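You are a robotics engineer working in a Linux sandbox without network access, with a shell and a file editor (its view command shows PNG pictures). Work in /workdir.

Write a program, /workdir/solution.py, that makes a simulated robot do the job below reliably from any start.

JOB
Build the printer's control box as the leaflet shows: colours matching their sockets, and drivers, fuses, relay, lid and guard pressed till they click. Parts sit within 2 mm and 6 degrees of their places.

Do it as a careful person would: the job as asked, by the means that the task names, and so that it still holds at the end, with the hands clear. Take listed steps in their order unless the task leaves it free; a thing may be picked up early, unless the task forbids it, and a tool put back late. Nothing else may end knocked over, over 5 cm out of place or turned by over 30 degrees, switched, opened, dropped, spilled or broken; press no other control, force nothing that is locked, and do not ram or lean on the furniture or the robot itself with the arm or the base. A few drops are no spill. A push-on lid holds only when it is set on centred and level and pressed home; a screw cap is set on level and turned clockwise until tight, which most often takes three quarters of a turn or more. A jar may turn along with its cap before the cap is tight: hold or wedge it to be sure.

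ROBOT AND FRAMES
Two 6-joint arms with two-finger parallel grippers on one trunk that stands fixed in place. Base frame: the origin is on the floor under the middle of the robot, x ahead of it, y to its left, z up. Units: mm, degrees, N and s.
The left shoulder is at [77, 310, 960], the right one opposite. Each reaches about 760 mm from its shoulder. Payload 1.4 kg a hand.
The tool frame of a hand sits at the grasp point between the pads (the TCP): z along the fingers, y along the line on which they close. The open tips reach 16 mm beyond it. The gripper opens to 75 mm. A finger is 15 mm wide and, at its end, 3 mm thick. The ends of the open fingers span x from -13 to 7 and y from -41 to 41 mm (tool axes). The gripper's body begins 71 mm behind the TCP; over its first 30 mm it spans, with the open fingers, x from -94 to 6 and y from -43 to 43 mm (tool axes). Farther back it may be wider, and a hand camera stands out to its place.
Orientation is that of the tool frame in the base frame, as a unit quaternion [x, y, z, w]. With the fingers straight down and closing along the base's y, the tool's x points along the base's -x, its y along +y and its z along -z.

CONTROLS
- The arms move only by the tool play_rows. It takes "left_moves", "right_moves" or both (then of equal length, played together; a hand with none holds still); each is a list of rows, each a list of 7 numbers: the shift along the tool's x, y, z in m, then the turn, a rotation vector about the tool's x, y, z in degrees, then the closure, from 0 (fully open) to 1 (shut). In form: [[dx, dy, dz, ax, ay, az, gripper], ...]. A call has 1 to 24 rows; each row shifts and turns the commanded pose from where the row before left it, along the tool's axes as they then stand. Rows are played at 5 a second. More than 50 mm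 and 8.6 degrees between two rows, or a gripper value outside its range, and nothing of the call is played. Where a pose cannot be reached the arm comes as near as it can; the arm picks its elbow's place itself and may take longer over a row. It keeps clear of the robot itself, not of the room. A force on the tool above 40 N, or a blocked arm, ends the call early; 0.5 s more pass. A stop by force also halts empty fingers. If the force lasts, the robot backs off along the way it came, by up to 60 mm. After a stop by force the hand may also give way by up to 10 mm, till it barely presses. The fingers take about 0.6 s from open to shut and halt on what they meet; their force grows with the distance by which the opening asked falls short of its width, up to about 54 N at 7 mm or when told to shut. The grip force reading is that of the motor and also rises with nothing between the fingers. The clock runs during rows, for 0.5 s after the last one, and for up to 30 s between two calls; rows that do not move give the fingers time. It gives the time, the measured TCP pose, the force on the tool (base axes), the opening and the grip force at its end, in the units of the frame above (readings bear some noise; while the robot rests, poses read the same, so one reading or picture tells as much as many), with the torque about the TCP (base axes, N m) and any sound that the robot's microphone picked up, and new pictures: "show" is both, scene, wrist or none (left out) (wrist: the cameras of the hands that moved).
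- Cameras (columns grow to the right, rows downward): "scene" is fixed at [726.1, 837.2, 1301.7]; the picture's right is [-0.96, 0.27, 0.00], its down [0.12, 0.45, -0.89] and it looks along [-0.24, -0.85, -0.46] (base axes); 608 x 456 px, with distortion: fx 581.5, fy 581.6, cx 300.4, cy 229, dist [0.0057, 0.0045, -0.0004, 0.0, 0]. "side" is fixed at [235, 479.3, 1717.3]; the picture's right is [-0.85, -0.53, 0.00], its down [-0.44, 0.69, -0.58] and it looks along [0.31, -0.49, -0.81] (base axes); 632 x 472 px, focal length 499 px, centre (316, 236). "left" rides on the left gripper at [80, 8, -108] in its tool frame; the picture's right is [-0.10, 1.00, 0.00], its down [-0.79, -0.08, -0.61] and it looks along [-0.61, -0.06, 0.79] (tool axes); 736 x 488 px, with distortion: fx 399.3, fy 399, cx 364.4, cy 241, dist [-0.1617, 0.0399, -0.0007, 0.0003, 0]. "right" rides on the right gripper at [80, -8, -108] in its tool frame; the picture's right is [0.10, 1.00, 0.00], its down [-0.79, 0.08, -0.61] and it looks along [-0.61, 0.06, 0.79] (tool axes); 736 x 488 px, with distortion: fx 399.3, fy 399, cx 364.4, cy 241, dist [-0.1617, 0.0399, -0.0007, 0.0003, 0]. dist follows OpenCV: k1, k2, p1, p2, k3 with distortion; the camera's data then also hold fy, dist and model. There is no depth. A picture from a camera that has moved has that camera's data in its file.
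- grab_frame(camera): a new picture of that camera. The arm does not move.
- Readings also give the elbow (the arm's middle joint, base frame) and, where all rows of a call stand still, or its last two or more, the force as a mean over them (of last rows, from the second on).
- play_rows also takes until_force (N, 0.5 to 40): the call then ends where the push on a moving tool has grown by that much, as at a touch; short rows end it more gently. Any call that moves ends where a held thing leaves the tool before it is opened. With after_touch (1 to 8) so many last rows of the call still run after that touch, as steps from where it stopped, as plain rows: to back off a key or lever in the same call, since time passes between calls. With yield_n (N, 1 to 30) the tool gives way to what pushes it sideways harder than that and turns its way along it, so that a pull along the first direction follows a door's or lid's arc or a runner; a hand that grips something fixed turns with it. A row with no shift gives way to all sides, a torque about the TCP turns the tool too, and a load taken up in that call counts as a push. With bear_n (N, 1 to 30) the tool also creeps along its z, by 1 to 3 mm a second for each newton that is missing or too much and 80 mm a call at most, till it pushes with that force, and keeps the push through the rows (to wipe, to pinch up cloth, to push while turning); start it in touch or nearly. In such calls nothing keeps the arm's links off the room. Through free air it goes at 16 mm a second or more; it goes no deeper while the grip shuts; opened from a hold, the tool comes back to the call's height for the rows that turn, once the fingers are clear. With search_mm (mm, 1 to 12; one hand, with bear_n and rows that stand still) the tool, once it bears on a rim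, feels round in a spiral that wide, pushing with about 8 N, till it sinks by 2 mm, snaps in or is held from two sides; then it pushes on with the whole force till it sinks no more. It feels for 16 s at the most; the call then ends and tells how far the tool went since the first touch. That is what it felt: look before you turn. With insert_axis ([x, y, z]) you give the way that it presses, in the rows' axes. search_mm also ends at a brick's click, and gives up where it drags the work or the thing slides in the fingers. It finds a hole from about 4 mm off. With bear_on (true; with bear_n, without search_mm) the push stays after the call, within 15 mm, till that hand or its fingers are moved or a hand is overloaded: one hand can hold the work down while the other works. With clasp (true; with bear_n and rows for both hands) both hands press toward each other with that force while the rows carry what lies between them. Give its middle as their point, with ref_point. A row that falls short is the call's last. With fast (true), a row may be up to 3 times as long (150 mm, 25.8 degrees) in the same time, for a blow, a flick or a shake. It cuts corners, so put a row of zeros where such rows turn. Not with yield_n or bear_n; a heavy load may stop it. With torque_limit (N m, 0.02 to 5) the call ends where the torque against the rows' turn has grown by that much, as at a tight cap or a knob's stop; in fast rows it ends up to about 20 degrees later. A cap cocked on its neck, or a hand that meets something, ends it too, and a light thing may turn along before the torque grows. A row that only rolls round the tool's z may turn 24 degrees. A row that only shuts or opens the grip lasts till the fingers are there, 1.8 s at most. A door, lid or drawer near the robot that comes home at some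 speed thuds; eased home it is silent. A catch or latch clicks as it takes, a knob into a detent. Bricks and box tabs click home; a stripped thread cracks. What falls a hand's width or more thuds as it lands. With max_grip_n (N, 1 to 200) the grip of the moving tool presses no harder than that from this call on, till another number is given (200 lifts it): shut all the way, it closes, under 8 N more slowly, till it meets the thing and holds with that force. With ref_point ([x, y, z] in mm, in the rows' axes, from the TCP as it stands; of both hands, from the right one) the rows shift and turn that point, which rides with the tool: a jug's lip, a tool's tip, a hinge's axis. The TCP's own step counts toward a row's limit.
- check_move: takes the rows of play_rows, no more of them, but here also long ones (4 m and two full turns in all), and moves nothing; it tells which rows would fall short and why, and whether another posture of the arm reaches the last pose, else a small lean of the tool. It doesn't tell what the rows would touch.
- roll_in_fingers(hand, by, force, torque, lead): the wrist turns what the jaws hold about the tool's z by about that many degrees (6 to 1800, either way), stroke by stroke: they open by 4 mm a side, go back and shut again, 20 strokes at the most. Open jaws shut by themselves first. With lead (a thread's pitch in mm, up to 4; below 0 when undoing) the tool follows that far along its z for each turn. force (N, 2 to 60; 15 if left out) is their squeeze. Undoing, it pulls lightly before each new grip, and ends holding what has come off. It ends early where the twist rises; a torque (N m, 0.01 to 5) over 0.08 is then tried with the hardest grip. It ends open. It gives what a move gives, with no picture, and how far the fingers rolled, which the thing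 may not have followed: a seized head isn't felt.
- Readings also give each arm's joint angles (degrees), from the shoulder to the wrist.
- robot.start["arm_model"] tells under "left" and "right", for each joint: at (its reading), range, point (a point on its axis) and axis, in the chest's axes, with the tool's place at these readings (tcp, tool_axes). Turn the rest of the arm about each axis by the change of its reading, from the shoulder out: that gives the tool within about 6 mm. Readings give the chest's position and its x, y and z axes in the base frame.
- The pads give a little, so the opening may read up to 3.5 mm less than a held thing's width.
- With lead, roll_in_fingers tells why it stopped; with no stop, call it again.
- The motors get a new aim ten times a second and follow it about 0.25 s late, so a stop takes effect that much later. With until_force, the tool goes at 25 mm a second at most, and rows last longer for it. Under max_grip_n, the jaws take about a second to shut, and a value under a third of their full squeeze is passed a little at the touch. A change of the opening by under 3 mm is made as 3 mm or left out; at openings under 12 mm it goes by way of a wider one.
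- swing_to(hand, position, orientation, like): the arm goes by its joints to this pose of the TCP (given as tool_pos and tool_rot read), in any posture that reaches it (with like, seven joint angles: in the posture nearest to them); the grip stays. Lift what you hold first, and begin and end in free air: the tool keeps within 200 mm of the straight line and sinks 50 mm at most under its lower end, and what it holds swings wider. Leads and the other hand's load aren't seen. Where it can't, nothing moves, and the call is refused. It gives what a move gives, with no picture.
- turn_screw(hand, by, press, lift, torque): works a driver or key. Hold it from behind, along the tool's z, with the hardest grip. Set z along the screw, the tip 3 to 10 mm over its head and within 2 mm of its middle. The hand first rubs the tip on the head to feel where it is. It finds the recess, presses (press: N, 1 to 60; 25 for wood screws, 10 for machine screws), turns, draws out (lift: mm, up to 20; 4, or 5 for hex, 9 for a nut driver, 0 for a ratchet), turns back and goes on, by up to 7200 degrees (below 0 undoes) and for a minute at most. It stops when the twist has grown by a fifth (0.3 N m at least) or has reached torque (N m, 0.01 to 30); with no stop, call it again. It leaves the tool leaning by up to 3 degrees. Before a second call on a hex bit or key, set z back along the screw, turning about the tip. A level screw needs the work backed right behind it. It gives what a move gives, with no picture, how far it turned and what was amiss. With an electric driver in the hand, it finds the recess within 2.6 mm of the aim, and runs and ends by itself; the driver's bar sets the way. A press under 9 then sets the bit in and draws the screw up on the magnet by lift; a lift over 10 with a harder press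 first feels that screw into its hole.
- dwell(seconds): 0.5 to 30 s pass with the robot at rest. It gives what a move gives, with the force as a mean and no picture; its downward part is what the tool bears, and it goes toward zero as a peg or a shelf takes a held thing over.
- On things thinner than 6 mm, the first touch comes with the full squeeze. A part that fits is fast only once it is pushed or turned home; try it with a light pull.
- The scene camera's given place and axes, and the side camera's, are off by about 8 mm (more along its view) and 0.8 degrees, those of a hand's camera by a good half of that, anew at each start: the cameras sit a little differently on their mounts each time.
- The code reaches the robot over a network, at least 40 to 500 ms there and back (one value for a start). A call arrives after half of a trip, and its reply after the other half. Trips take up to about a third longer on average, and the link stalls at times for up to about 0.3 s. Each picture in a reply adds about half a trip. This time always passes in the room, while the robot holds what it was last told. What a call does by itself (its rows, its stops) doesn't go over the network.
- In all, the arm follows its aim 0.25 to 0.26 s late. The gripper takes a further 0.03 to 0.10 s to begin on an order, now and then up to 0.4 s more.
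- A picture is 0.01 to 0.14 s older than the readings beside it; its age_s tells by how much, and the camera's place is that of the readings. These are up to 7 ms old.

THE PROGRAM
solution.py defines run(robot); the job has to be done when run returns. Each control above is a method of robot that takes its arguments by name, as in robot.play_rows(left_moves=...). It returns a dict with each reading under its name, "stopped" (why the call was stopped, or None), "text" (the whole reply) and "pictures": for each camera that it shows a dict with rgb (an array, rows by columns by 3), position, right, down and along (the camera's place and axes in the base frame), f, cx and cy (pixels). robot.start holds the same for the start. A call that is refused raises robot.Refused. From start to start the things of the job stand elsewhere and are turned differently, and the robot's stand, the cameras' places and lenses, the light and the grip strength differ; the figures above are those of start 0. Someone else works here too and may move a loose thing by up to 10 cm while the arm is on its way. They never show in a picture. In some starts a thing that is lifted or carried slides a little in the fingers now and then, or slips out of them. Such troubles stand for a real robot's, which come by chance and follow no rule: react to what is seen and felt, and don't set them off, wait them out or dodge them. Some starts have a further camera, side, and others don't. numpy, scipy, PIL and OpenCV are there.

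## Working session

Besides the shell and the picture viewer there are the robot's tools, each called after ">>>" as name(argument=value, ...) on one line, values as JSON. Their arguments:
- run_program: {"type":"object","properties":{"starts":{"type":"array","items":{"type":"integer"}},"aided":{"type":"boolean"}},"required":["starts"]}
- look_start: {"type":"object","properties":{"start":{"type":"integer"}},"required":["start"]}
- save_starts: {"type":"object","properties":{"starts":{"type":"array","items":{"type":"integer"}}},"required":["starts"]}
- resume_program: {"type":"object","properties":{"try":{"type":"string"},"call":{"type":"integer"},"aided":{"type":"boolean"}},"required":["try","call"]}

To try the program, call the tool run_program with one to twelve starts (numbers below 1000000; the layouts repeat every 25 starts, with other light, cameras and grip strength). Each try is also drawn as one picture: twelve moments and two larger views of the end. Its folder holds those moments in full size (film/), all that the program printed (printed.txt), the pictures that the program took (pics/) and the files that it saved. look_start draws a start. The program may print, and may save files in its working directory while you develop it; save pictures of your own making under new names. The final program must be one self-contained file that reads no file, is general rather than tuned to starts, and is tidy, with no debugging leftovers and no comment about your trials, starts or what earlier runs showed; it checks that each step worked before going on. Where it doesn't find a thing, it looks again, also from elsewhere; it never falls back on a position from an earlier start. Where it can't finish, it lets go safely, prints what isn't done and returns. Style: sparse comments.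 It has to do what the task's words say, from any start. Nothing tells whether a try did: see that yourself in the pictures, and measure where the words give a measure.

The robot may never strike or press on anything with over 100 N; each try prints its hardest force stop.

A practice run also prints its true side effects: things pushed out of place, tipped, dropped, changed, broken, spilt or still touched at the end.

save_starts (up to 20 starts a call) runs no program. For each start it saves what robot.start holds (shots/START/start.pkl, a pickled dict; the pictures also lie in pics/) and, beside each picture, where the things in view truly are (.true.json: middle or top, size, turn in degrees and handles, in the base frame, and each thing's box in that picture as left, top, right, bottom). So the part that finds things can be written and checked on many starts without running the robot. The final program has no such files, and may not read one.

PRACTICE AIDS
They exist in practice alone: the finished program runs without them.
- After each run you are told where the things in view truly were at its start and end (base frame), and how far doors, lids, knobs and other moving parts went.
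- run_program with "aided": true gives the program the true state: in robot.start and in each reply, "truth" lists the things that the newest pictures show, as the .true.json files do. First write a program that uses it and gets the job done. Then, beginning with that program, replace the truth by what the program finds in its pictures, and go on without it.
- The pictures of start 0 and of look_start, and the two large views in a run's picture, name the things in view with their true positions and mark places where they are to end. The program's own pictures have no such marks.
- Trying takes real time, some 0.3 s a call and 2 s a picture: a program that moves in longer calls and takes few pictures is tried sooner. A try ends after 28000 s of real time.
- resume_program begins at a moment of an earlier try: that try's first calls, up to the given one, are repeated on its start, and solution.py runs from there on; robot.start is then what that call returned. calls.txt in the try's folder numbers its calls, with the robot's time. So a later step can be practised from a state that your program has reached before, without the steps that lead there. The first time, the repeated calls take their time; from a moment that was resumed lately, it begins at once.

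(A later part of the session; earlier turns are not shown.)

>>> run_program(starts=[200,201,202,203,204,205,206,207,208,209,210,223])

```text
start 200: the program ran to its end; ended at 1335 s after 491 calls; force stops 0; side effects: none; picture: runs/053_start200/film.png
truly, at the start (base frame, mm): controller case middle [602.0, -51.0, 761.0], turned -179.0 degrees; main board middle [539.0, 133.0, 765.0], turned -90.0 degrees; case fan middle [564.0, -421.0, 759.0], turned -38.0 degrees; stepper driver middle [505.0, 273.0, 765.0], turned -90.0 degrees; stepper driver middle [505.0, 231.0, 765.0], turned -90.0 degrees; stepper driver middle [570.0, 273.0, 765.0], turned -90.0 degrees; stepper driver middle [570.0, 231.0, 765.0], turned -90.0 degrees; blade fuse middle [506.0, 321.0, 764.0], turned -90.0 degrees; blade fuse middle [571.0, 321.0, 764.0], turned -90.0 degrees; relay middle [524.0, -511.0, 758.0], turned -102.0 degrees; case lid middle [529.0, -210.0, 781.0], turned -91.0 degrees; fan guard middle [560.0, -313.0, 758.0], turned -135.0 degrees; red lead middle [533.0, -570.0, 752.0]; green lead middle [533.0, -638.0, 752.0]; lid tray middle [523.0, -288.0, 754.0], turned -91.0 degrees; board tray middle [535.0, 211.0, 755.0], turned -90.0 degrees
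truly, at the end (base frame, mm): controller case middle [475.0, -33.0, 761.0], turned -99.0 degrees; main board middle [475.0, -33.0, 772.0], turned -99.0 degrees; case fan middle [475.0, -33.0, 811.0], turned -99.0 degrees; stepper driver middle [490.0, -72.0, 776.0], turned -99.0 degrees; stepper driver middle [494.0, -48.0, 776.0], turned -99.0 degrees; stepper driver middle [497.0, -25.0, 776.0], turned -99.0 degrees; stepper driver middle [502.0, -1.0, 776.0], turned -99.0 degrees; blade fuse middle [461.0, 8.0, 774.0], turned -99.0 degrees; blade fuse middle [458.0, -10.0, 774.0], turned -99.0 degrees; relay middle [450.0, -62.0, 776.0], turned -99.0 degrees; case lid middle [475.0, -33.0, 795.0], turned -99.0 degrees; fan guard middle [475.0, -33.0, 821.0], turned 171.0 degrees; lid tray middle [523.0, -288.0, 754.0], turned -91.0 degrees; board tray middle [535.0, 211.0, 755.0], turned -90.0 degrees; red lead middle [533.0, -570.0, 752.0]; green lead middle [533.0, -638.0, 752.0]
truly, parts that move: brass insert slides from 0 (shut) to 3 (open) mm: 0 at the start, 0 to 0 on the way, 0 at the end; insert press knob slides from 0 (shut) to 75 (open) mm: -0 at the start, -0 to -0 on the way, -0 at the end; test fan turns from 0 (shut) to 360 (open) degrees: 0 at the start, 0 to 0 on the way, 0 at the end
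Again with the board: the case is not where it was.
The control box is built.

start 201: the program ran to its end; ended at 976 s after 381 calls; force stops 1, the hardest at 40 N; side effects: none; picture: runs/053_start201/film.png
truly, at the start (base frame, mm): controller case middle [472.0, 55.0, 761.0], turned 102.0 degrees; main board middle [465.0, 253.0, 765.0], turned -93.0 degrees; case fan middle [420.0, -242.0, 759.0], turned -91.0 degrees; stepper driver middle [436.0, 394.0, 765.0], turned -93.0 degrees; stepper driver middle [435.0, 352.0, 765.0], turned -93.0 degrees; stepper driver middle [501.0, 391.0, 765.0], turned -93.0 degrees; stepper driver middle [500.0, 349.0, 765.0], turned -93.0 degrees; blade fuse middle [439.0, 442.0, 764.0], turned -93.0 degrees; blade fuse middle [504.0, 439.0, 764.0], turned -93.0 degrees; relay middle [458.0, -344.0, 762.0], turned 104.0 degrees; case lid middle [453.0, -110.0, 781.0], turned 126.0 degrees; fan guard middle [467.0, -410.0, 754.0], turned -113.0 degrees; lid tray middle [461.0, -205.0, 754.0], turned -91.0 degrees; board tray middle [464.0, 331.0, 755.0], turned -93.0 degrees; battery cell middle [610.0, 540.0, 759.0], turned 0.0 degrees; battery cell middle [620.0, 575.0, 759.0], turned 0.0 degrees
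truly, at the end (base frame, mm): controller case middle [426.0, 54.0, 761.0], turned -59.0 degrees; main board middle [426.0, 54.0, 772.0], turned -59.0 degrees; case fan middle [426.0, 54.0, 811.0], turned -59.0 degrees; stepper driver middle [425.0, 96.0, 776.0], turned -60.0 degrees; stepper driver middle [438.0, 76.0, 776.0], turned -60.0 degrees; stepper driver middle [462.0, 34.0, 776.0], turned -60.0 degrees; stepper driver middle [450.0, 55.0, 776.0], turned -60.0 degrees; blade fuse middle [389.0, 77.0, 774.0], turned -60.0 degrees; blade fuse middle [399.0, 62.0, 774.0], turned -60.0 degrees; relay middle [425.0, 17.0, 776.0], turned 120.0 degrees; case lid middle [426.0, 54.0, 795.0], turned 121.0 degrees; fan guard middle [426.0, 54.0, 821.0], turned -59.0 degrees; board tray middle [464.0, 331.0, 755.0], turned -93.0 degrees; red lead middle [483.0, -470.0, 752.0]; green lead middle [483.0, -538.0, 752.0]; lid tray middle [461.0, -205.0, 754.0], turned -91.0 degrees
truly, parts that move: brass insert slides from 0 (shut) to 3 (open) mm: 0 at the start, 0 to 0 on the way, 0 at the end
Again with the board: the left arm was stopped: stopped in row 7 (left hand): the held thing left the tool; the commanded pose is now the measured one.
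The control box is built.

start 202: the program ran to its end; ended at 1190 s after 511 calls; force stops 0; side effects: none; picture: runs/053_start202/film.png
truly, at the start (base frame, mm): controller case middle [567.0, 1.0, 761.0], turned -83.0 degrees; main board middle [518.0, 208.0, 765.0], turned -88.0 degrees; case fan middle [478.0, -303.0, 759.0], turned -90.0 degrees; stepper driver middle [478.0, 347.0, 765.0], turned -88.0 degrees; stepper driver middle [480.0, 305.0, 765.0], turned -88.0 degrees; stepper driver middle [543.0, 349.0, 765.0], turned -88.0 degrees; stepper driver middle [545.0, 307.0, 765.0], turned -88.0 degrees; blade fuse middle [476.0, 394.0, 764.0], turned -88.0 degrees; blade fuse middle [541.0, 397.0, 764.0], turned -88.0 degrees; relay middle [542.0, -440.0, 758.0], turned 168.0 degrees; case lid middle [556.0, -204.0, 781.0], turned -95.0 degrees; fan guard middle [489.0, -368.0, 758.0], turned 8.0 degrees; red lead middle [533.0, -520.0, 752.0]; green lead middle [533.0, -588.0, 752.0]; lid tray middle [518.0, -265.0, 754.0], turned -90.0 degrees; blue lead middle [533.0, -656.0, 752.0]
truly, at the end (base frame, mm): controller case middle [454.0, 33.0, 761.0], turned -89.0 degrees; main board middle [453.0, 33.0, 772.0], turned -89.0 degrees; case fan middle [453.0, 33.0, 811.0], turned -89.0 degrees; stepper driver middle [474.0, 70.0, 776.0], turned -89.0 degrees; stepper driver middle [474.0, 46.0, 776.0], turned -88.0 degrees; stepper driver middle [475.0, -2.0, 776.0], turned -88.0 degrees; stepper driver middle [475.0, 22.0, 776.0], turned -88.0 degrees; blade fuse middle [432.0, 71.0, 774.0], turned -88.0 degrees; blade fuse middle [433.0, 53.0, 774.0], turned -89.0 degrees; relay middle [434.0, 1.0, 776.0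], turned 91.0 degrees; case lid middle [454.0, 33.0, 795.0], turned -89.0 degrees; fan guard middle [454.0, 33.0, 821.0], turned 1.0 degrees; lid tray middle [518.0, -265.0, 754.0], turned -90.0 degrees; board tray middle [508.0, 285.0, 755.0], turned -87.0 degrees; red lead middle [533.0, -520.0, 752.0]; green lead middle [533.0, -588.0, 752.0]
truly, parts that move: brass insert slides from 0 (shut) to 3 (open) mm: 0 at the start, 0 to 0 on the way, 0 at the end
The control box is built.

start 203: the program ran to its end; ended at 996 s after 432 calls; force stops 0; side effects: none; picture: runs/053_start203/film.png
truly, at the start (base frame, mm): controller case middle [398.0, 9.0, 761.0], turned 15.0 degrees; main board middle [431.0, 188.0, 765.0], turned -92.0 degrees; case fan middle [376.0, -298.0, 759.0], turned -92.0 degrees; stepper driver middle [402.0, 329.0, 765.0], turned -92.0 degrees; stepper driver middle [400.0, 287.0, 765.0], turned -92.0 degrees; stepper driver middle [467.0, 327.0, 765.0], turned -92.0 degrees; stepper driver middle [465.0, 285.0, 765.0], turned -92.0 degrees; blade fuse middle [404.0, 377.0, 764.0], turned -92.0 degrees; blade fuse middle [469.0, 374.0, 764.0], turned -92.0 degrees; relay middle [481.0, -391.0, 762.0], turned 153.0 degrees; case lid middle [426.0, -184.0, 781.0], turned -92.0 degrees; fan guard middle [478.0, -287.0, 758.0], turned 19.0 degrees; board tray middle [429.0, 266.0, 755.0], turned -92.0 degrees; lid tray middle [418.0, -262.0, 754.0], turned -92.0 degrees; brass insert middle [580.0, 340.0, 772.0], slid to 0.0 (shut 0.0, open 3.0); sensor block middle [580.0, 340.0, 761.0], turned -82.0 degrees
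truly, at the end (base frame, mm): controller case middle [372.0, 31.0, 761.0], turned -96.0 degrees; main board middle [372.0, 31.0, 772.0], turned -96.0 degrees; case fan middle [372.0, 31.0, 811.0], turned -6.0 degrees; stepper driver middle [397.0, 65.0, 776.0], turned -96.0 degrees; stepper driver middle [389.0, -7.0, 776.0], turned -96.0 degrees; stepper driver middle [394.0, 41.0, 776.0], turned -96.0 degrees; stepper driver middle [392.0, 17.0, 776.0], turned -96.0 degrees; blade fuse middle [356.0, 71.0, 774.0], turned -96.0 degrees; blade fuse middle [355.0, 53.0, 774.0], turned -96.0 degrees; relay middle [349.0, 1.0, 776.0], turned -96.0 degrees; case lid middle [372.0, 31.0, 795.0], turned -96.0 degrees; fan guard middle [372.0, 31.0, 821.0], turned 84.0 degrees; lid tray middle [418.0, -262.0, 754.0], turned -92.0 degrees; red lead middle [433.0, -520.0, 752.0]; board tray middle [429.0, 266.0, 755.0], turned -92.0 degrees; green lead middle [433.0, -588.0, 752.0]
truly, parts that move: brass insert slides from 0 (shut) to 3 (open) mm: 0 at the start, 0 to 0 on the way, 0 at the end; cell charger test button slides from 0 (shut) to 3 (open) mm: -0 at the start, -0 to -0 on the way, -0 at the end
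The control box is built.

start 204: the program ran to its end; ended at 1141 s after 434 calls; force stops 0; side effects: none; picture: runs/053_start204/film.png
truly, at the start (base frame, mm): controller case middle [611.0, -3.0, 761.0], turned 172.0 degrees; main board middle [533.0, 196.0, 765.0], turned -86.0 degrees; case fan middle [465.0, -396.0, 759.0], turned -164.0 degrees; stepper driver middle [489.0, 333.0, 765.0], turned -86.0 degrees; stepper driver middle [492.0, 291.0, 765.0], turned -86.0 degrees; stepper driver middle [554.0, 338.0, 765.0], turned -86.0 degrees; stepper driver middle [557.0, 296.0, 765.0], turned -86.0 degrees; blade fuse middle [486.0, 381.0, 764.0], turned -86.0 degrees; blade fuse middle [551.0, 385.0, 764.0], turned -86.0 degrees; relay middle [631.0, -351.0, 758.0], turned -66.0 degrees; case lid middle [510.0, -206.0, 781.0], turned -89.0 degrees; fan guard middle [548.0, -321.0, 758.0], turned -89.0 degrees; red lead middle [533.0, -520.0, 752.0]; lid tray middle [507.0, -284.0, 754.0], turned -89.0 degrees; green lead middle [533.0, -588.0, 752.0]; board tray middle [523.0, 273.0, 755.0], turned -86.0 degrees
truly, at the end (base frame, mm): controller case middle [457.0, 25.0, 761.0], turned -90.0 degrees; main board middle [457.0, 25.0, 772.0], turned -90.0 degrees; case fan middle [457.0, 25.0, 811.0], turned -180.0 degrees; stepper driver middle [477.0, 61.0, 776.0], turned -90.0 degrees; stepper driver middle [478.0, 37.0, 776.0], turned -90.0 degrees; stepper driver middle [478.0, 13.0, 776.0], turned -90.0 degrees; stepper driver middle [478.0, -11.0, 776.0], turned -90.0 degrees; blade fuse middle [437.0, 63.0, 774.0], turned -90.0 degrees; blade fuse middle [437.0, 45.0, 774.0], turned -90.0 degrees; relay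 middle [437.0, -7.0, 776.0], turned 90.0 degrees; case lid middle [457.0, 25.0, 795.0], turned -90.0 degrees; fan guard middle [457.0, 25.0, 821.0], turned -90.0 degrees; lid tray middle [507.0, -284.0, 754.0], turned -89.0 degrees; board tray middle [523.0, 273.0, 755.0], turned -86.0 degrees; red lead middle [533.0, -520.0, 752.0]; green lead middle [533.0, -588.0, 752.0]
truly, parts that move: brass insert slides from 0 (shut) to 3 (open) mm: 0 at the start, 0 to 0 on the way, 0 at the end
Again with the red fuse: the red fuse is not where it was.
Again with the red fuse: the red fuse is not where it was.
Again with the relay: the relay is not where it was.
The control box is built.

start 205: the program ran to its end; ended at 1027 s after 393 calls; force stops 0; side effects: none; picture: runs/053_start205/film.png
truly, at the start (base frame, mm): controller case middle [404.0, 60.0, 761.0], turned 55.0 degrees; main board middle [422.0, 254.0, 765.0], turned -85.0 degrees; case fan middle [386.0, -328.0, 759.0], turned -93.0 degrees; stepper driver middle [375.0, 390.0, 765.0], turned -85.0 degrees; stepper driver middle [378.0, 349.0, 765.0], turned -85.0 degrees; stepper driver middle [439.0, 396.0, 765.0], turned -85.0 degrees; stepper driver middle [443.0, 355.0, 765.0], turned -85.0 degrees; blade fuse middle [370.0, 438.0, 764.0], turned -85.0 degrees; blade fuse middle [435.0, 444.0, 764.0], turned -85.0 degrees; relay middle [457.0, -401.0, 758.0], turned -171.0 degrees; case lid middle [377.0, -192.0, 781.0], turned -60.0 degrees; fan guard middle [450.0, -328.0, 758.0], turned -68.0 degrees; board tray middle [410.0, 331.0, 755.0], turned -85.0 degrees; lid tray middle [405.0, -209.0, 754.0], turned -89.0 degrees; brass insert middle [580.0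, 390.0, 772.0], slid to 0.0 (shut 0.0, open 3.0); sensor block middle [580.0, 390.0, 761.0], turned -82.0 degrees
truly, at the end (base frame, mm): controller case middle [359.0, 54.0, 761.0], turned -97.0 degrees; main board middle [359.0, 54.0, 772.0], turned -97.0 degrees; case fan middle [359.0, 53.0, 811.0], turned 173.0 degrees; stepper driver middle [379.0, 40.0, 776.0], turned -97.0 degrees; stepper driver middle [375.0, 16.0, 776.0], turned -97.0 degrees; stepper driver middle [385.0, 87.0, 776.0], turned -97.0 degrees; stepper driver middle [382.0, 63.0, 776.0], turned -97.0 degrees; blade fuse middle [344.0, 94.0, 774.0], turned -97.0 degrees; blade fuse middle [342.0, 77.0, 774.0], turned -97.0 degrees; relay middle [335.0, 25.0, 776.0], turned 83.0 degrees; case lid middle [359.0, 54.0, 795.0], turned -97.0 degrees; fan guard middle [359.0, 54.0, 821.0], turned -97.0 degrees; board tray middle [410.0, 331.0, 755.0], turned -85.0 degrees; red lead middle [433.0, -470.0, 752.0]; green lead middle [433.0, -538.0, 752.0]; lid tray middle [405.0, -209.0, 754.0], turned -89.0 degrees
truly, parts that move: brass insert slides from 0 (shut) to 3 (open) mm: 0 at the start, 0 to 0 on the way, 0 at the end
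The control box is built.

start 206: the program ran to its end; ended at 1110 s after 400 calls; force stops 0; side effects: none; picture: runs/053_start206/film.png
truly, at the start (base frame, mm): controller case middle [411.0, -39.0, 761.0], turned -89.0 degrees; main board middle [387.0, 133.0, 765.0], turned -88.0 degrees; case fan middle [334.0, -430.0, 759.0], turned 150.0 degrees; stepper driver middle [347.0, 271.0, 765.0], turned -88.0 degrees; stepper driver middle [348.0, 229.0, 765.0], turned -88.0 degrees; stepper driver middle [412.0, 274.0, 765.0], turned -88.0 degrees; stepper driver middle [413.0, 232.0, 765.0], turned -88.0 degrees; blade fuse middle [345.0, 319.0, 764.0], turned -88.0 degrees; blade fuse middle [410.0, 321.0, 764.0], turned -88.0 degrees; relay middle [483.0, -507.0, 758.0], turned 98.0 degrees; case lid middle [384.0, -217.0, 781.0], turned 33.0 degrees; fan guard middle [361.0, -335.0, 758.0], turned -51.0 degrees; lid tray middle [370.0, -301.0, 754.0], turned -86.0 degrees; board tray middle [379.0, 210.0, 755.0], turned -88.0 degrees; soldering iron middle [625.0, -290.0, 789.0], turned -90.0 degrees; brass insert middle [530.0, 290.0, 772.0], slid to 0.0 (shut 0.0, open 3.0)
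truly, at the end (base frame, mm): controller case middle [316.0, -32.0, 761.0], turned -87.0 degrees; main board middle [317.0, -32.0, 772.0], turned -87.0 degrees; case fan middle [316.0, -32.0, 811.0], turned -177.0 degrees; stepper driver middle [339.0, -67.0, 776.0], turned -88.0 degrees; stepper driver middle [338.0, -43.0, 776.0], turned -88.0 degrees; stepper driver middle [337.0, -19.0, 776.0], turned -88.0 degrees; stepper driver middle [336.0, 5.0, 776.0], turned -88.0 degrees; blade fuse middle [295.0, 5.0, 774.0], turned -88.0 degrees; blade fuse middle [296.0, -13.0, 774.0], turned -88.0 degrees; relay middle [298.0, -65.0, 776.0], turned 92.0 degrees; case lid middle [316.0, -32.0, 795.0], turned 93.0 degrees; fan guard middle [316.0, -32.0, 821.0], turned 3.0 degrees; lid tray middle [370.0, -301.0, 754.0], turned -86.0 degrees; red lead middle [383.0, -570.0, 752.0]; board tray middle [379.0, 210.0, 755.0], turned -88.0 degrees; red plug middle [474.0, -553.0, 755.0], turned 1.0 degrees
truly, parts that move: brass insert slides from 0 (shut) to 3 (open) mm: 0 at the start, 0 to 0 on the way, 0 at the end; test fan turns from 0 (shut) to 360 (open) degrees: 0 at the start, 0 to 0 on the way, 0 at the end; cell charger test button slides from 0 (shut) to 3 (open) mm: -0 at the start, -0 to -0 on the way, -0 at the end
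The control box is built.

start 207: the program ran to its end; ended at 979 s after 389 calls; force stops 0; side effects: none; picture: runs/053_start207/film.png
truly, at the start (base frame, mm): controller case middle [540.0, -40.0, 761.0], turned -167.0 degrees; main board middle [520.0, 143.0, 765.0], turned -97.0 degrees; case fan middle [481.0, -388.0, 759.0], turned 156.0 degrees; stepper driver middle [501.0, 286.0, 765.0], turned -97.0 degrees; stepper driver middle [497.0, 244.0, 765.0], turned -97.0 degrees; stepper driver middle [566.0, 279.0, 765.0], turned -97.0 degrees; stepper driver middle [561.0, 237.0, 765.0], turned -97.0 degrees; blade fuse middle [507.0, 333.0, 764.0], turned -97.0 degrees; blade fuse middle [572.0, 326.0, 764.0], turned -97.0 degrees; relay middle [470.0, -458.0, 762.0], turned 143.0 degrees; case lid middle [527.0, -242.0, 781.0], turned -93.0 degrees; fan guard middle [560.0, -405.0, 758.0], turned 143.0 degrees; lid tray middle [519.0, -320.0, 754.0], turned -93.0 degrees; board tray middle [524.0, 221.0, 755.0], turned -97.0 degrees
truly, at the end (base frame, mm): controller case middle [467.0, -13.0, 761.0], turned -97.0 degrees; main board middle [467.0, -13.0, 772.0], turned -97.0 degrees; case fan middle [467.0, -13.0, 811.0], turned 83.0 degrees; stepper driver middle [489.0, -4.0, 776.0], turned -98.0 degrees; stepper driver middle [492.0, 20.0, 776.0], turned -97.0 degrees; stepper driver middle [483.0, -51.0, 776.0], turned -98.0 degrees; stepper driver middle [486.0, -28.0, 776.0], turned -97.0 degrees; blade fuse middle [451.0, 27.0, 774.0], turned -97.0 degrees; blade fuse middle [450.0, 9.0, 774.0], turned -98.0 degrees; relay middle [443.0, -42.0, 776.0], turned -97.0 degrees; case lid middle [467.0,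 -13.0, 795.0], turned -98.0 degrees; fan guard middle [467.0, -13.0, 821.0], turned 172.0 degrees; lid tray middle [519.0, -320.0, 754.0], turned -93.0 degrees; board tray middle [524.0, 221.0, 755.0], turned -97.0 degrees; red lead middle [533.0, -570.0, 752.0]; green lead middle [533.0, -638.0, 752.0]
truly, parts that move: brass insert slides from 0 (shut) to 3 (open) mm: 0 at the start, 0 to 0 on the way, 0 at the end
The control box is built.

start 208: the program ran to its end; ended at 1013 s after 434 calls; force stops 0; side effects: none; picture: runs/053_start208/film.png
truly, at the start (base frame, mm): controller case middle [598.0, -17.0, 761.0], turned -77.0 degrees; main board middle [522.0, 191.0, 765.0], turned -94.0 degrees; case fan middle [484.0, -334.0, 759.0], turned -87.0 degrees; stepper driver middle [497.0, 333.0, 765.0], turned -94.0 degrees; stepper driver middle [494.0, 291.0, 765.0], turned -94.0 degrees; stepper driver middle [562.0, 328.0, 765.0], turned -94.0 degrees; stepper driver middle [559.0, 287.0, 765.0], turned -94.0 degrees; blade fuse middle [500.0, 380.0, 764.0], turned -94.0 degrees; blade fuse middle [565.0, 376.0, 764.0], turned -94.0 degrees; relay middle [600.0, -385.0, 762.0], turned 130.0 degrees; case lid middle [543.0, -237.0, 781.0], turned 13.0 degrees; fan guard middle [494.0, -418.0, 758.0], turned -56.0 degrees; lid tray middle [521.0, -294.0, 754.0], turned -87.0 degrees; board tray middle [523.0, 269.0, 755.0], turned -94.0 degrees
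truly, at the end (base frame, mm): controller case middle [462.0, 19.0, 761.0], turned -90.0 degrees; main board middle [462.0, 18.0, 772.0], turned -89.0 degrees; case fan middle [462.0, 18.0, 811.0], turned -90.0 degrees; stepper driver middle [483.0, 54.0, 776.0], turned -90.0 degrees; stepper driver middle [483.0, 30.0, 776.0], turned -90.0 degrees; stepper driver middle [484.0, 6.0, 777.0], turned -90.0 degrees; stepper driver middle [483.0, -18.0, 776.0], turned -89.0 degrees; blade fuse middle [441.0, 56.0, 774.0], turned -89.0 degrees; blade fuse middle [442.0, 38.0, 774.0], turned -90.0 degrees; relay middle [443.0, -14.0, 776.0], turned 90.0 degrees; case lid middle [462.0, 19.0, 795.0], turned 90.0 degrees; fan guard middle [462.0, 19.0, 821.0], turned -90.0 degrees; lid tray middle [521.0, -294.0, 754.0], turned -87.0 degrees; board tray middle [522.0, 269.0, 755.0], turned -94.0 degrees; red lead middle [533.0, -520.0, 752.0]; green lead middle [533.0, -588.0, 752.0]
truly, parts that move: brass insert slides from 0 (shut) to 3 (open) mm: 0 at the start, 0 to 0 on the way, 0 at the end
The control box is built.

start 209: the program ran to its end; ended at 985 s after 398 calls; force stops 0; side effects: none; picture: runs/053_start209/film.png
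truly, at the start (base frame, mm): controller case middle [513.0, 6.0, 761.0], turned -15.0 degrees; main board middle [486.0, 196.0, 765.0], turned -89.0 degrees; case fan middle [518.0, -448.0, 755.0], turned 1.0 degrees; stepper driver middle [449.0, 335.0, 765.0], turned -89.0 degrees; stepper driver middle [449.0, 293.0, 765.0], turned -89.0 degrees; stepper driver middle [514.0, 336.0, 765.0], turned -89.0 degrees; stepper driver middle [514.0, 294.0, 765.0], turned -89.0 degrees; blade fuse middle [448.0, 383.0, 764.0], turned -89.0 degrees; blade fuse middle [513.0, 384.0, 764.0], turned -89.0 degrees; relay middle [484.0, -386.0, 762.0], turned 73.0 degrees; case lid middle [470.0, -163.0, 781.0], turned -92.0 degrees; fan guard middle [413.0, -375.0, 758.0], turned -27.0 degrees; red lead middle [483.0, -520.0, 752.0]; green lead middle [483.0, -588.0, 752.0]; lid tray middle [463.0, -241.0, 754.0], turned -92.0 degrees; red plug middle [574.0, -503.0, 755.0], turned 1.0 degrees
truly, at the end (base frame, mm): controller case middle [411.0, 31.0, 761.0], turned -89.0 degrees; main board middle [411.0, 31.0, 772.0], turned -90.0 degrees; case fan middle [411.0, 31.0, 811.0], turned 91.0 degrees; stepper driver middle [432.0, 67.0, 776.0], turned -90.0 degrees; stepper driver middle [432.0, 43.0, 776.0], turned -89.0 degrees; stepper driver middle [432.0, -5.0, 776.0], turned -89.0 degrees; stepper driver middle [432.0, 19.0, 776.0], turned -90.0 degrees; blade fuse middle [391.0, 69.0, 774.0], turned -89.0 degrees; blade fuse middle [391.0, 51.0, 774.0], turned -90.0 degrees; relay middle [391.0, -1.0, 776.0], turned -90.0 degrees; case lid middle [411.0, 31.0, 795.0], turned -89.0 degrees; fan guard middle [411.0, 31.0, 821.0], turned 1.0 degrees; red lead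 middle [483.0, -520.0, 752.0]; lid tray middle [463.0, -241.0, 754.0], turned -92.0 degrees; board tray middle [479.0, 274.0, 755.0], turned -89.0 degrees; green lead middle [483.0, -588.0, 752.0]
truly, parts that move: brass insert slides from 0 (shut) to 3 (open) mm: 0 at the start, 0 to 0 on the way, 0 at the end; test fan turns from 0 (shut) to 360 (open) degrees: 0 at the start, 0 to 0 on the way, 0 at the end
Again with the board: the board is not where it was.
The control box is built.

start 210: the program ran to its end; ended at 983 s after 407 calls; force stops 0; side effects: none; picture: runs/053_start210/film.png
truly, at the start (base frame, mm): controller case middle [485.0, -49.0, 761.0], turned 7.0 degrees; main board middle [456.0, 143.0, 765.0], turned -89.0 degrees; case fan middle [433.0, -363.0, 759.0], turned 46.0 degrees; stepper driver middle [419.0, 283.0, 765.0], turned -89.0 degrees; stepper driver middle [420.0, 241.0, 765.0], turned -89.0 degrees; stepper driver middle [484.0, 284.0, 765.0], turned -89.0 degrees; stepper driver middle [485.0, 242.0, 765.0], turned -89.0 degrees; blade fuse middle [418.0, 330.0, 764.0], turned -89.0 degrees; blade fuse middle [483.0, 331.0, 764.0], turned -89.0 degrees; relay middle [591.0, -366.0, 758.0], turned 159.0 degrees; case lid middle [424.0, -235.0, 781.0], turned 103.0 degrees; fan guard middle [515.0, -350.0, 758.0], turned 149.0 degrees; lid tray middle [451.0, -325.0, 754.0], turned -89.0 degrees; board tray middle [450.0, 221.0, 755.0], turned -89.0 degrees; battery cell middle [610.0, 440.0, 759.0], turned 0.0 degrees; battery cell middle [620.0, 475.0, 759.0], turned 0.0 degrees
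truly, at the end (base frame, mm): controller case middle [391.0, -29.0, 761.0], turned -90.0 degrees; main board middle [391.0, -29.0, 772.0], turned -90.0 degrees; case fan middle [391.0, -29.0, 811.0], turned 89.0 degrees; stepper driver middle [412.0, -41.0, 776.0], turned -90.0 degrees; stepper driver middle [412.0, -17.0, 776.0], turned -90.0 degrees; stepper driver middle [412.0, -65.0, 776.0], turned -90.0 degrees; stepper driver middle [412.0, 7.0, 776.0], turned -90.0 degrees; blade fuse middle [371.0, 9.0, 774.0], turned -90.0 degrees; blade fuse middle [371.0, -9.0, 774.0], turned -90.0 degrees; relay middle [371.0, -61.0, 776.0], turned 90.0 degrees; case lid middle [391.0, -29.0, 795.0], turned 89.0 degrees; fan guard middle [391.0, -29.0, 821.0], turned -91.0 degrees; lid tray middle [451.0, -326.0, 754.0], turned -89.0 degrees; board tray middle [450.0, 221.0, 755.0], turned -89.0 degrees; red lead middle [483.0, -570.0, 752.0]; green lead middle [483.0, -638.0, 752.0]
truly, parts that move: brass insert slides from 0 (shut) to 3 (open) mm: 0 at the start, 0 to 0 on the way, 0 at the end
Again with the relay: the relay is not where it was.
The control box is built.

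start 223: the program ran to its end; ended at 1347 s after 527 calls; force stops 0; side effects: none; picture: runs/053_start223/film.png
truly, at the start (base frame, mm): controller case middle [546.0, -96.0, 761.0], turned -15.0 degrees; main board middle [450.0, 106.0, 765.0], turned -91.0 degrees; case fan middle [414.0, -445.0, 759.0], turned -132.0 degrees; stepper driver middle [418.0, 247.0, 765.0], turned -91.0 degrees; stepper driver middle [418.0, 205.0, 765.0], turned -91.0 degrees; stepper driver middle [483.0, 245.0, 765.0], turned -91.0 degrees; stepper driver middle [483.0, 203.0, 765.0], turned -91.0 degrees; blade fuse middle [420.0, 294.0, 764.0], turned -91.0 degrees; blade fuse middle [485.0, 293.0, 764.0], turned -91.0 degrees; relay middle [585.0, -549.0, 758.0], turned 55.0 degrees; case lid middle [473.0, -287.0, 781.0], turned -90.0 degrees; fan guard middle [514.0, -425.0, 758.0], turned -85.0 degrees; lid tray middle [468.0, -365.0, 754.0], turned -90.0 degrees; board tray middle [447.0, 184.0, 755.0], turned -91.0 degrees; soldering iron middle [725.0, -340.0, 789.0], turned -90.0 degrees; soldering iron cord middle [706.0, -278.0, 756.0]
truly, at the end (base frame, mm): controller case middle [396.0, -57.0, 761.0], turned -88.0 degrees; main board middle [396.0, -58.0, 772.0], turned -89.0 degrees; case fan middle [396.0, -58.0, 811.0], turned 1.0 degrees; stepper driver middle [418.0, -69.0, 776.0], turned -88.0 degrees; stepper driver middle [418.0, -93.0, 776.0], turned -89.0 degrees; stepper driver middle [417.0, -45.0, 776.0], turned -89.0 degrees; stepper driver middle [416.0, -21.0, 776.0], turned -89.0 degrees; blade fuse middle [375.0, -20.0, 774.0], turned -88.0 degrees; blade fuse middle [376.0, -38.0, 774.0], turned -89.0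 degrees; relay middle [377.0, -90.0, 776.0], turned -89.0 degrees; case lid middle [396.0, -57.0, 795.0], turned -89.0 degrees; fan guard middle [396.0, -57.0, 821.0], turned 1.0 degrees; lid tray middle [468.0, -365.0, 754.0], turned -90.0 degrees; board tray middle [447.0, 184.0, 755.0], turned -91.0 degrees; red lead middle [483.0, -620.0, 752.0]; battery cell middle [610.0, 390.0, 759.0], turned 0.0 degrees
truly, parts that move: brass insert slides from 0 (shut) to 3 (open) mm: 0 at the start, 0 to 0 on the way, 0 at the end
Again with the relay: the relay does not go home.
Again with the fan: the fan is not where it was.
The control box is built.
```

```bash
cd /workdir && md5sum solution.py dev/final_b.py && ls runs | tail -14 && ls runs/053_start223 && grep -c "snap\|click" runs/053_start2*/calls.txt; grep -il "thud\|crack" runs/053_start2*/calls.txt; head -5 runs/053_start223/calls.txt
```

```text
691bcb7a7b55f6759fc7727899dd9aa5  solution.py
691bcb7a7b55f6759fc7727899dd9aa5  dev/final_b.py
051_start116
052_start116
053_start200
053_start201
053_start202
053_start203
053_start204
053_start205
053_start206
053_start207
053_start208
053_start209
053_start210
053_start223
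calls.txt
film
film.png
pics
printed.txt
solution.py
runs/053_start200/calls.txt:0
runs/053_start201/calls.txt:0
runs/053_start202/calls.txt:0
runs/053_start203/calls.txt:0
runs/053_start204/calls.txt:0
runs/053_start205/calls.txt:0
runs/053_start206/calls.txt:0
runs/053_start207/calls.txt:0
runs/053_start208/calls.txt:0
runs/053_start209/calls.txt:0
runs/053_start210/calls.txt:0
runs/053_start223/calls.txt:0
1 1.4 s swing_to
2 2.7 s swing_to
3 7.0 s play_rows
4 11.7 s play_rows
5 19.0 s play_rows
```

View /workdir/runs/053_start223/film.png

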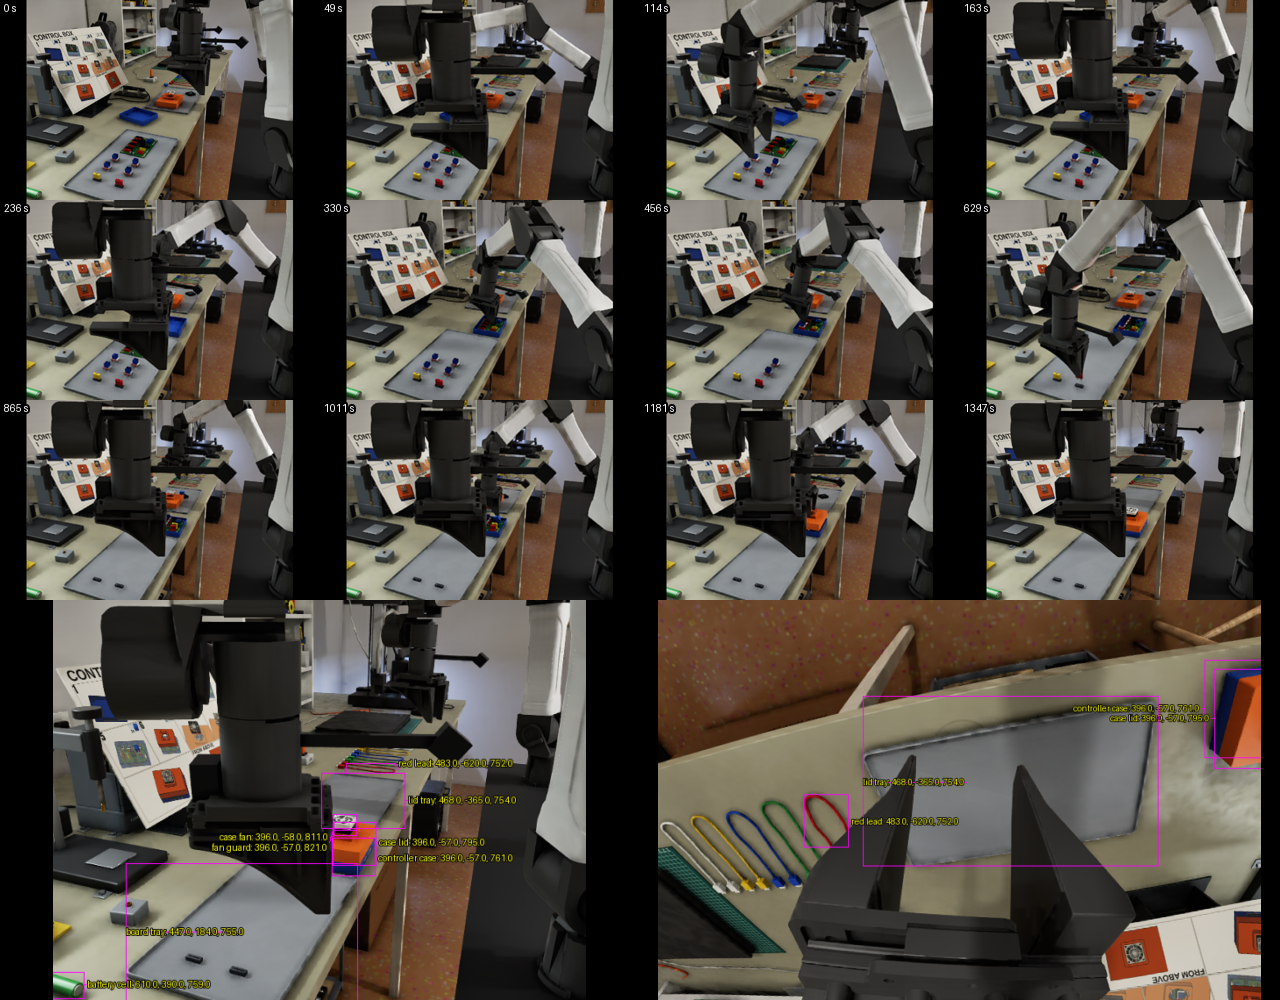

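```bash
cd /workdir && sed -n 1,330p solution.py
```

```text
"""Builds the printer's control box with two soft arms.

The hand cameras fit edge models of the parts. One Kalman filter holds the parts' poses and the
errors of the arms' readings, so each part is lined up with its seat by sight before it is pressed.
Units: mm, degrees, N. Poses are 4 x 4 matrices; twists are (shift, rotation vector in rad).
"""
import contextlib
import copy
import functools
import itertools

import cv2
import numpy as np
from scipy.spatial import ConvexHull
from scipy.spatial.transform import Rotation


# ---------------------------------------------------------------- geometry

def spin(axis, degrees):
    """Rotation about x, y or z (0, 1, 2); takes arrays of angles too."""
    a = np.radians(degrees)
    i, j = (axis + 1) % 3, (axis + 2) % 3
    R = np.zeros(np.shape(a) + (3, 3))
    R[..., axis, axis] = 1
    R[..., i, i] = R[..., j, j] = np.cos(a)
    R[..., j, i] = np.sin(a)
    R[..., i, j] = -np.sin(a)
    return R


def pose(p=(0, 0, 0), R=np.eye(3)):
    T = np.zeros(np.broadcast_shapes(np.shape(p)[:-1], np.shape(R)[:-2]) + (4, 4))
    T[..., :3, :3], T[..., :3, 3], T[..., 3, 3] = R, p, 1
    return T


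def flat(x, y, z, yaw=0):
    return pose((x, y, z), spin(2, yaw))


def raised(T, height):
    return pose((0, 0, height)) @ T


def inv(T):
    R = np.swapaxes(T[..., :3, :3], -1, -2)
    return pose(-(R @ T[..., :3, 3:])[..., 0], R)


def xf(T, P):
    return np.asarray(P, float) @ np.swapaxes(T[..., :3, :3], -1, -2) + (
        T[..., None, :3, 3] if np.ndim(P) > 1 else T[..., :3, 3])


def rot(v):
    return Rotation.from_rotvec(v).as_matrix()


def rotvec(R):
    return Rotation.from_matrix(R).as_rotvec()


def twist(v):
    return pose(v[:3], rot(v[3:]))


def untwist(T):
    return np.concatenate([T[..., :3, 3], rotvec(T[..., :3, :3])], -1)


def adjoint(T):
    R = T[:3, :3]
    return np.block([[R, np.cross(T[:3, 3], R.T).T], [0 * R, R]])


def unit(v):
    return v / (np.linalg.norm(v, axis=-1, keepdims=True) + 1e-12)


def wrap(a, period=360):
    return (a + period / 2) % period - period / 2


def angle(T):
    return np.degrees(np.arccos(np.clip((np.trace(T[:3, :3]) - 1) / 2, -1, 1)))


def spread(mm, degrees):
    return np.diag(np.r_[np.ones(3) * mm, np.ones(3) * np.radians(degrees)] ** 2)


def between(A, B, share):
    share = np.asarray(share, float)[..., None]
    turn = rotvec(A[:3, :3].T @ B[:3, :3])
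    return pose(A[:3, 3] + share * (B[:3, 3] - A[:3, 3]), A[:3, :3] @ rot(share * turn))


DOWN = np.diag([-1., 1, -1])
UP = np.array([0., 0, 1])


def aim(yaw, tilt):
    """Tool axes with the fingers down, leaning forward (away from the camera) by tilt."""
    return spin(2, yaw) @ spin(1, -np.asarray(tilt, float)) @ DOWN


class Kinematics:
    """Closed-form model: a vertical joint, three pitch joints, then yaw and roll."""

    def __init__(self, start, hand):
        model, used = start['arm_model'][hand], [0, 1, 3, 4, 5, 6]
        chest = pose(start['chest position'], np.array(start['chest axes'], float).T)
        P = xf(chest, np.array(model['point'])[used])
        A = unit(np.array(model['axis'])[used] @ chest[:3, :3].T)
        T = chest @ pose(model['tcp'], Rotation.from_matrix(np.array(model['tool_axes']).T).as_matrix())
        self.q0, self.limits = np.array(model['at'], float)[used], np.array(model['range'], float)[used]
        self.base = P[0]
        centre = P[5] + A[5] * ((P[4] - P[5]) @ A[5])
        self.wrist = xf(inv(T), centre)
        azimuth, pitch = self.split(T)[:2]
        plane = (np.vstack([P, centre]) - self.base) @ spin(2, azimuth)
        c = plane[:, 0] + 1j * plane[:, 2]
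        self.shoulder, self.links = c[1], (abs(c[2] - c[1]), abs(c[3] - c[2]))
        self.stub = (c[6] - c[3]) * np.exp(1j * np.radians(pitch))
        M = spin(2, azimuth) @ spin(1, pitch)
        self.signs = np.sign([A[0, 2], *(A[1:4] @ M[:, 1]), A[4] @ M[:, 0], -A[5] @ T[:3, 2]])
        self.zero = self.q0 - self.signs * self.angles(T)

    def split(self, T):
        w = xf(T, self.wrist) - self.base
        azimuth = np.degrees(np.arctan2(w[..., 1], w[..., 0]))
        R = spin(2, -azimuth) @ T[..., :3, :3] @ DOWN
        pitch, yaw, roll = np.degrees([np.arctan2(R[..., 0, 2], R[..., 2, 2]),
                                       np.arcsin(np.clip(-R[..., 1, 2], -1, 1)),
                                       np.arctan2(R[..., 1, 0], R[..., 1, 1])])
        return azimuth, pitch, yaw, roll, np.hypot(w[..., 0], w[..., 1]) + 1j * w[..., 2]

    def angles(self, T, straightest=1):
        azimuth, pitch, yaw, roll, w = self.split(T)
        c = w - self.stub * np.exp(-1j * np.radians(pitch)) - self.shoulder
        a, b = self.links
        d = np.clip(np.abs(c), abs(a - b) + 1, abs(a + b * np.exp(1j * np.radians(straightest))))
        upper = -np.degrees(np.angle(c) + np.arccos((a * a + d * d - b * b) / (2 * a * d)))
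        fore = -np.degrees(np.angle(c) - np.arccos((b * b + d * d - a * a) / (2 * b * d)))
        return np.stack([azimuth, upper, fore - upper, pitch - fore, yaw, roll], -1)

    def joints(self, T, straightest=1):
        """Joint angles for tool poses; a pose that needs a straighter elbow is drawn toward the shoulder."""
        return self.zero + self.signs * self.angles(T, straightest)

    def chain(self, q):
        a = (q - self.zero) * self.signs
        pitch = np.cumsum(a[..., 1:4], -1)
        return a, pitch[..., 2], np.exp(-1j * np.radians(pitch)) * [*self.links, self.stub]

    def tool(self, q):
        a, pitch, links = self.chain(q)
        w = self.shoulder + links.sum(-1)
        Z = spin(2, a[..., 0])
        R = Z @ spin(1, pitch) @ spin(0, a[..., 4]) @ spin(2, a[..., 5]) @ DOWN
        return pose(self.base + Z[..., 0] * w.real[..., None] + UP * w.imag[..., None] - R @ self.wrist, R)

    def jacobian(self, q):
        """Twist of the tool, in its own axes, for a degree of each joint."""
        return untwist(inv(self.tool(q)) @ self.tool(q + .01 * np.eye(6))).T * 100

    def slack(self, q):
        """About how many degrees are left to a joint's end, to a stretched elbow or to the trunk."""
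        low, high = self.limits.T + [[0, 0, 24, 0, 20, 0], [0, 0, -16, 0, 0, 0]]
        ends = np.minimum(q - low, high - q)
        ahead = xf(self.tool(q), [(0, 0, 0), (80, 0, -108)])[..., 0] - self.base[0] - [185, 98]
        return np.minimum(ends.min(-1), ahead.min(-1) / 2)


# ---------------------------------------------------------------- edge models and pictures

GREEN, RED, YELLOW, BLUE = (20, 85, 35), (190, 40, 40), (215, 185, 50), (30, 75, 185)
ORANGE, RUST, GOLD, STEEL = (225, 100, 30), (120, 45, 10), (200, 170, 100), (170, 165, 160)
WHITE, SHADE, BLACK, DARK, SLATE = (185, 180, 170), (70, 68, 62), (25, 25, 25), (5, 5, 5), (100, 100, 150)
GREY = (115, 115, 110)


class View:
    """A picture with its distortion and some of its blur taken out; an edge of the height faint counts half."""
    maps = {}

    def __init__(self, picture):
        h, w = picture['rgb'].shape[:2]
        dist = np.array(picture.get('dist', np.zeros(5)), float)
        pad = np.array((64, 32) if dist[0] < -.05 else (0, 0))
        self.f = f = float(picture['f'])
        self.c = pad + [picture['cx'], picture['cy']]
        self.size = (int(w + 2 * pad[0]), int(h + 2 * pad[1]))
        key = (f, *self.c, *self.size, *dist)
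        if key not in self.maps:
            K = np.array([[f, 0, picture['cx'] - .5], [0, picture.get('fy', f), picture['cy'] - .5], [0, 0, 1]])
            N = np.array([[f, 0, self.c[0]], [0, f, self.c[1]], [0, 0, 1]])
            x, y = cv2.initUndistortRectifyMap(K, dist, None, N, self.size, cv2.CV_32FC1)
            self.maps[key] = x, y, (x > 2) & (x < w - 3) & (y > 2) & (y < h - 3)
        x, y, self.valid = self.maps[key]
        self.image = cv2.remap(picture['rgb'].astype(np.float32), x, y, cv2.INTER_CUBIC,
                               borderMode=cv2.BORDER_REPLICATE)
        self.soft = cv2.GaussianBlur(self.image, (0, 0), .6)
        grey = np.float32(picture['rgb'].mean(2))
        fine, coarse = (np.percentile(np.hypot(*np.gradient(cv2.GaussianBlur(grey, (0, 0), s))), 99) for s in (.6, 2))
        detail = self.soft - cv2.GaussianBlur(self.soft, (0, 0), 1.5)
        self.soft += np.clip(5.2 - 2.5 * fine / coarse, 0, 1.5) * detail
        self.faint = np.clip(.42 * coarse, 5, 8)
        axes = np.c_[picture['right'], picture['down'], picture['along']]
        self.given = pose(picture['position'], Rotation.from_matrix(axes).as_matrix())
        self.slopes = {}

    def even(self):
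        """The picture with light and shade divided out, in which faint tints stand out."""
        view, image = copy.copy(self), cv2.GaussianBlur(self.image, (0, 0), 1.2)
        view.image = view.soft = 500 * chroma(image) / (image.mean(2, keepdims=True) + 10)
        view.slopes, view.faint = {}, 8
        return view

    def pixel(self, P):
        return P[..., :2] / np.maximum(P[..., 2:], 1) * self.f + self.c

    def ray(self, uv):
        uv = (np.asarray(uv, float) - self.c) / self.f
        return unit(np.concatenate([uv, np.ones(uv.shape[:-1] + (1,))], -1))

    def colours(self, uv):
        grid = np.float32(uv if uv.ndim == 3 else uv[:, None])
        found = cv2.remap(self.soft, grid[..., 0], grid[..., 1], cv2.INTER_CUBIC, borderMode=cv2.BORDER_REPLICATE)
        return found.reshape(uv.shape[:-1] + (3,))

    def shows(self, P):
        i = np.rint(np.clip(self.pixel(P), -1, self.size)).astype(int)
        inside = (P[..., 2] > 20) & (i >= 0).all(-1) & (i < self.size).all(-1)
        return inside & self.valid[i[..., 1] % self.size[1], i[..., 0] % self.size[0]]

    def slope(self, blur):
        if blur not in self.slopes:
            image = cv2.GaussianBlur(self.image, (0, 0), .9 * blur)
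            gain = self.valid[..., None] * np.float32(blur / 2)
            self.slopes[blur] = [cv2.Sobel(image, -1, *order, ksize=1) * gain for order in ((1, 0), (0, 1))]
        return self.slopes[blur]


def rect(x, y, a, b, r=0):
    corners = np.array([[1, 1], [-1, 1], [-1, -1], [1, -1]]) * [a / 2 - r, b / 2 - r] + [x, y]
    if not r:
        return corners
    t = np.radians(np.add.outer(90 * np.arange(4), [0, 45, 90])).ravel()
    return np.repeat(corners, 3, 0) + r * np.c_[np.cos(t), np.sin(t)]


def disc(x, y, r, n=12):
    t = np.arange(n) * 2 * np.pi / n
    return np.c_[np.cos(t), np.sin(t)] * r * 2 / (1 + np.cos(np.pi / n)) + [x, y]


def prism(outline, z0, z1, colour, weight=1):
    return np.vstack([np.c_[outline, np.full(len(outline), z)] for z in (z0, z1)]), colour, weight


def peg(x, y, r, z0, z1, colour):
    shank = prism(disc(x, y, r, 8), z0, z1 - r, colour)[0]
    return np.vstack([shank, np.c_[disc(x, y, r / 3, 8), np.full(8, z1)]]), colour, 1


def mark(outline, z, colour, layer=1, weight=1):
    return prism(outline, z - .01, z + .004 * layer, colour, weight)


class Model:
    """Convex solids (corners, colour, weight of the edges) with points along their edges."""

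    def __init__(self, solids, step=1.5, outline_only=False):
        self.solids, self.planes, self.mates, points = solids, [], [], []
        for k, (corners, _, weight) in enumerate(solids):
            hull = ConvexHull(corners)
            self.planes.append(hull.equations[np.unique(hull.equations.round(6), axis=0, return_index=True)[1]])
            thin = np.ptp(corners, axis=0).min() < .1
            for i, near in enumerate(hull.neighbors if weight else ()):
                for side, j in enumerate(near):
                    m, n = hull.equations[[i, j], :3]
                    if j < i or m @ n > .9999 or thin and max(m[2], n[2]) < .9:
                        continue
                    a, b = corners[np.delete(hull.simplices[i], side)]
                    length = np.linalg.norm(b - a)
                    count = max(1, round(length / step))
                    rounded = outline_only or m @ n > .5
                    points += [np.r_[a + (b - a) * (t + .5) / count, (b - a) / length, m, n, k, rounded,
                                     weight * min(1, length / count / step)] for t in range(count) if length > .5]
        points = np.reshape(points, (-1, 15))
        self.P, self.tangent, self.face_a, self.face_b = np.split(points[:, :12], 4, 1)
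        self.owner, self.rounded, self.weight = points[:, 12].astype(int), points[:, 13] > 0, points[:, 14]
        self.colours = np.array([s[1] for s in solids] + [GREY], float)
        self.middles = np.array([s[0].mean(0) for s in solids])
        self.radii = np.array([np.linalg.norm(s[0] - s[0].mean(0), axis=1).max() for s in solids])
        corners = np.vstack([s[0] for s in solids])
        self.corners = corners[ConvexHull(corners).vertices]
        self.feet = self.corners[self.corners[:, 2] < corners[:, 2].min() + .5]
        self.centre, self.half = (corners.min(0) + corners.max(0)) / 2, np.ptp(corners, axis=0) / 2

    def cast(self, T, rays):
        """First hits of the camera's rays with the model at T: range, solid and face normal."""
        eye, rays = inv(T)[:3, 3], rays @ T[:3, :3]
        far, who, normal = np.full(len(rays), 1e9), np.full(len(rays), -1), np.zeros(rays.shape)
        m = self.middles - eye
        near = (rays @ m.T) ** 2 > (m * m).sum(1) - self.radii ** 2
        for k in np.flatnonzero(near.any(0)):
            i, planes = np.flatnonzero(near[:, k]), self.planes[k]
            rate = rays[i] @ planes[:, :3].T + 1e-12
            t = -(planes[:, :3] @ eye + planes[:, 3]) / rate
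            entry = np.where(rate < 0, t, -1e9)
            first = entry.max(1)
            hit = (first < np.where(rate > 0, t, 1e9).min(1)) & (first < far[i]) & (first > 0)
            far[i[hit]], who[i[hit]], normal[i[hit]] = first[hit], k, planes[entry.argmax(1)[hit], :3]
        return far, who, normal

    def hits(self, T, rays, others):
        """As cast, with the colours; other things, and mates that move along with it, count as solid -2."""
        far, who, normal = self.cast(T, rays)
        colour = self.colours[who]
        for model, place in [*others, *((model, T @ place) for model, place in self.mates)]:
            far2, who2, _ = model.cast(place, rays)
            front = far2 < far
            far[front], who[front], colour[front] = far2[front], -2, model.colours[who2[front]]
        return far, who, normal, colour

    def edges(self, view, T, others=()):
```

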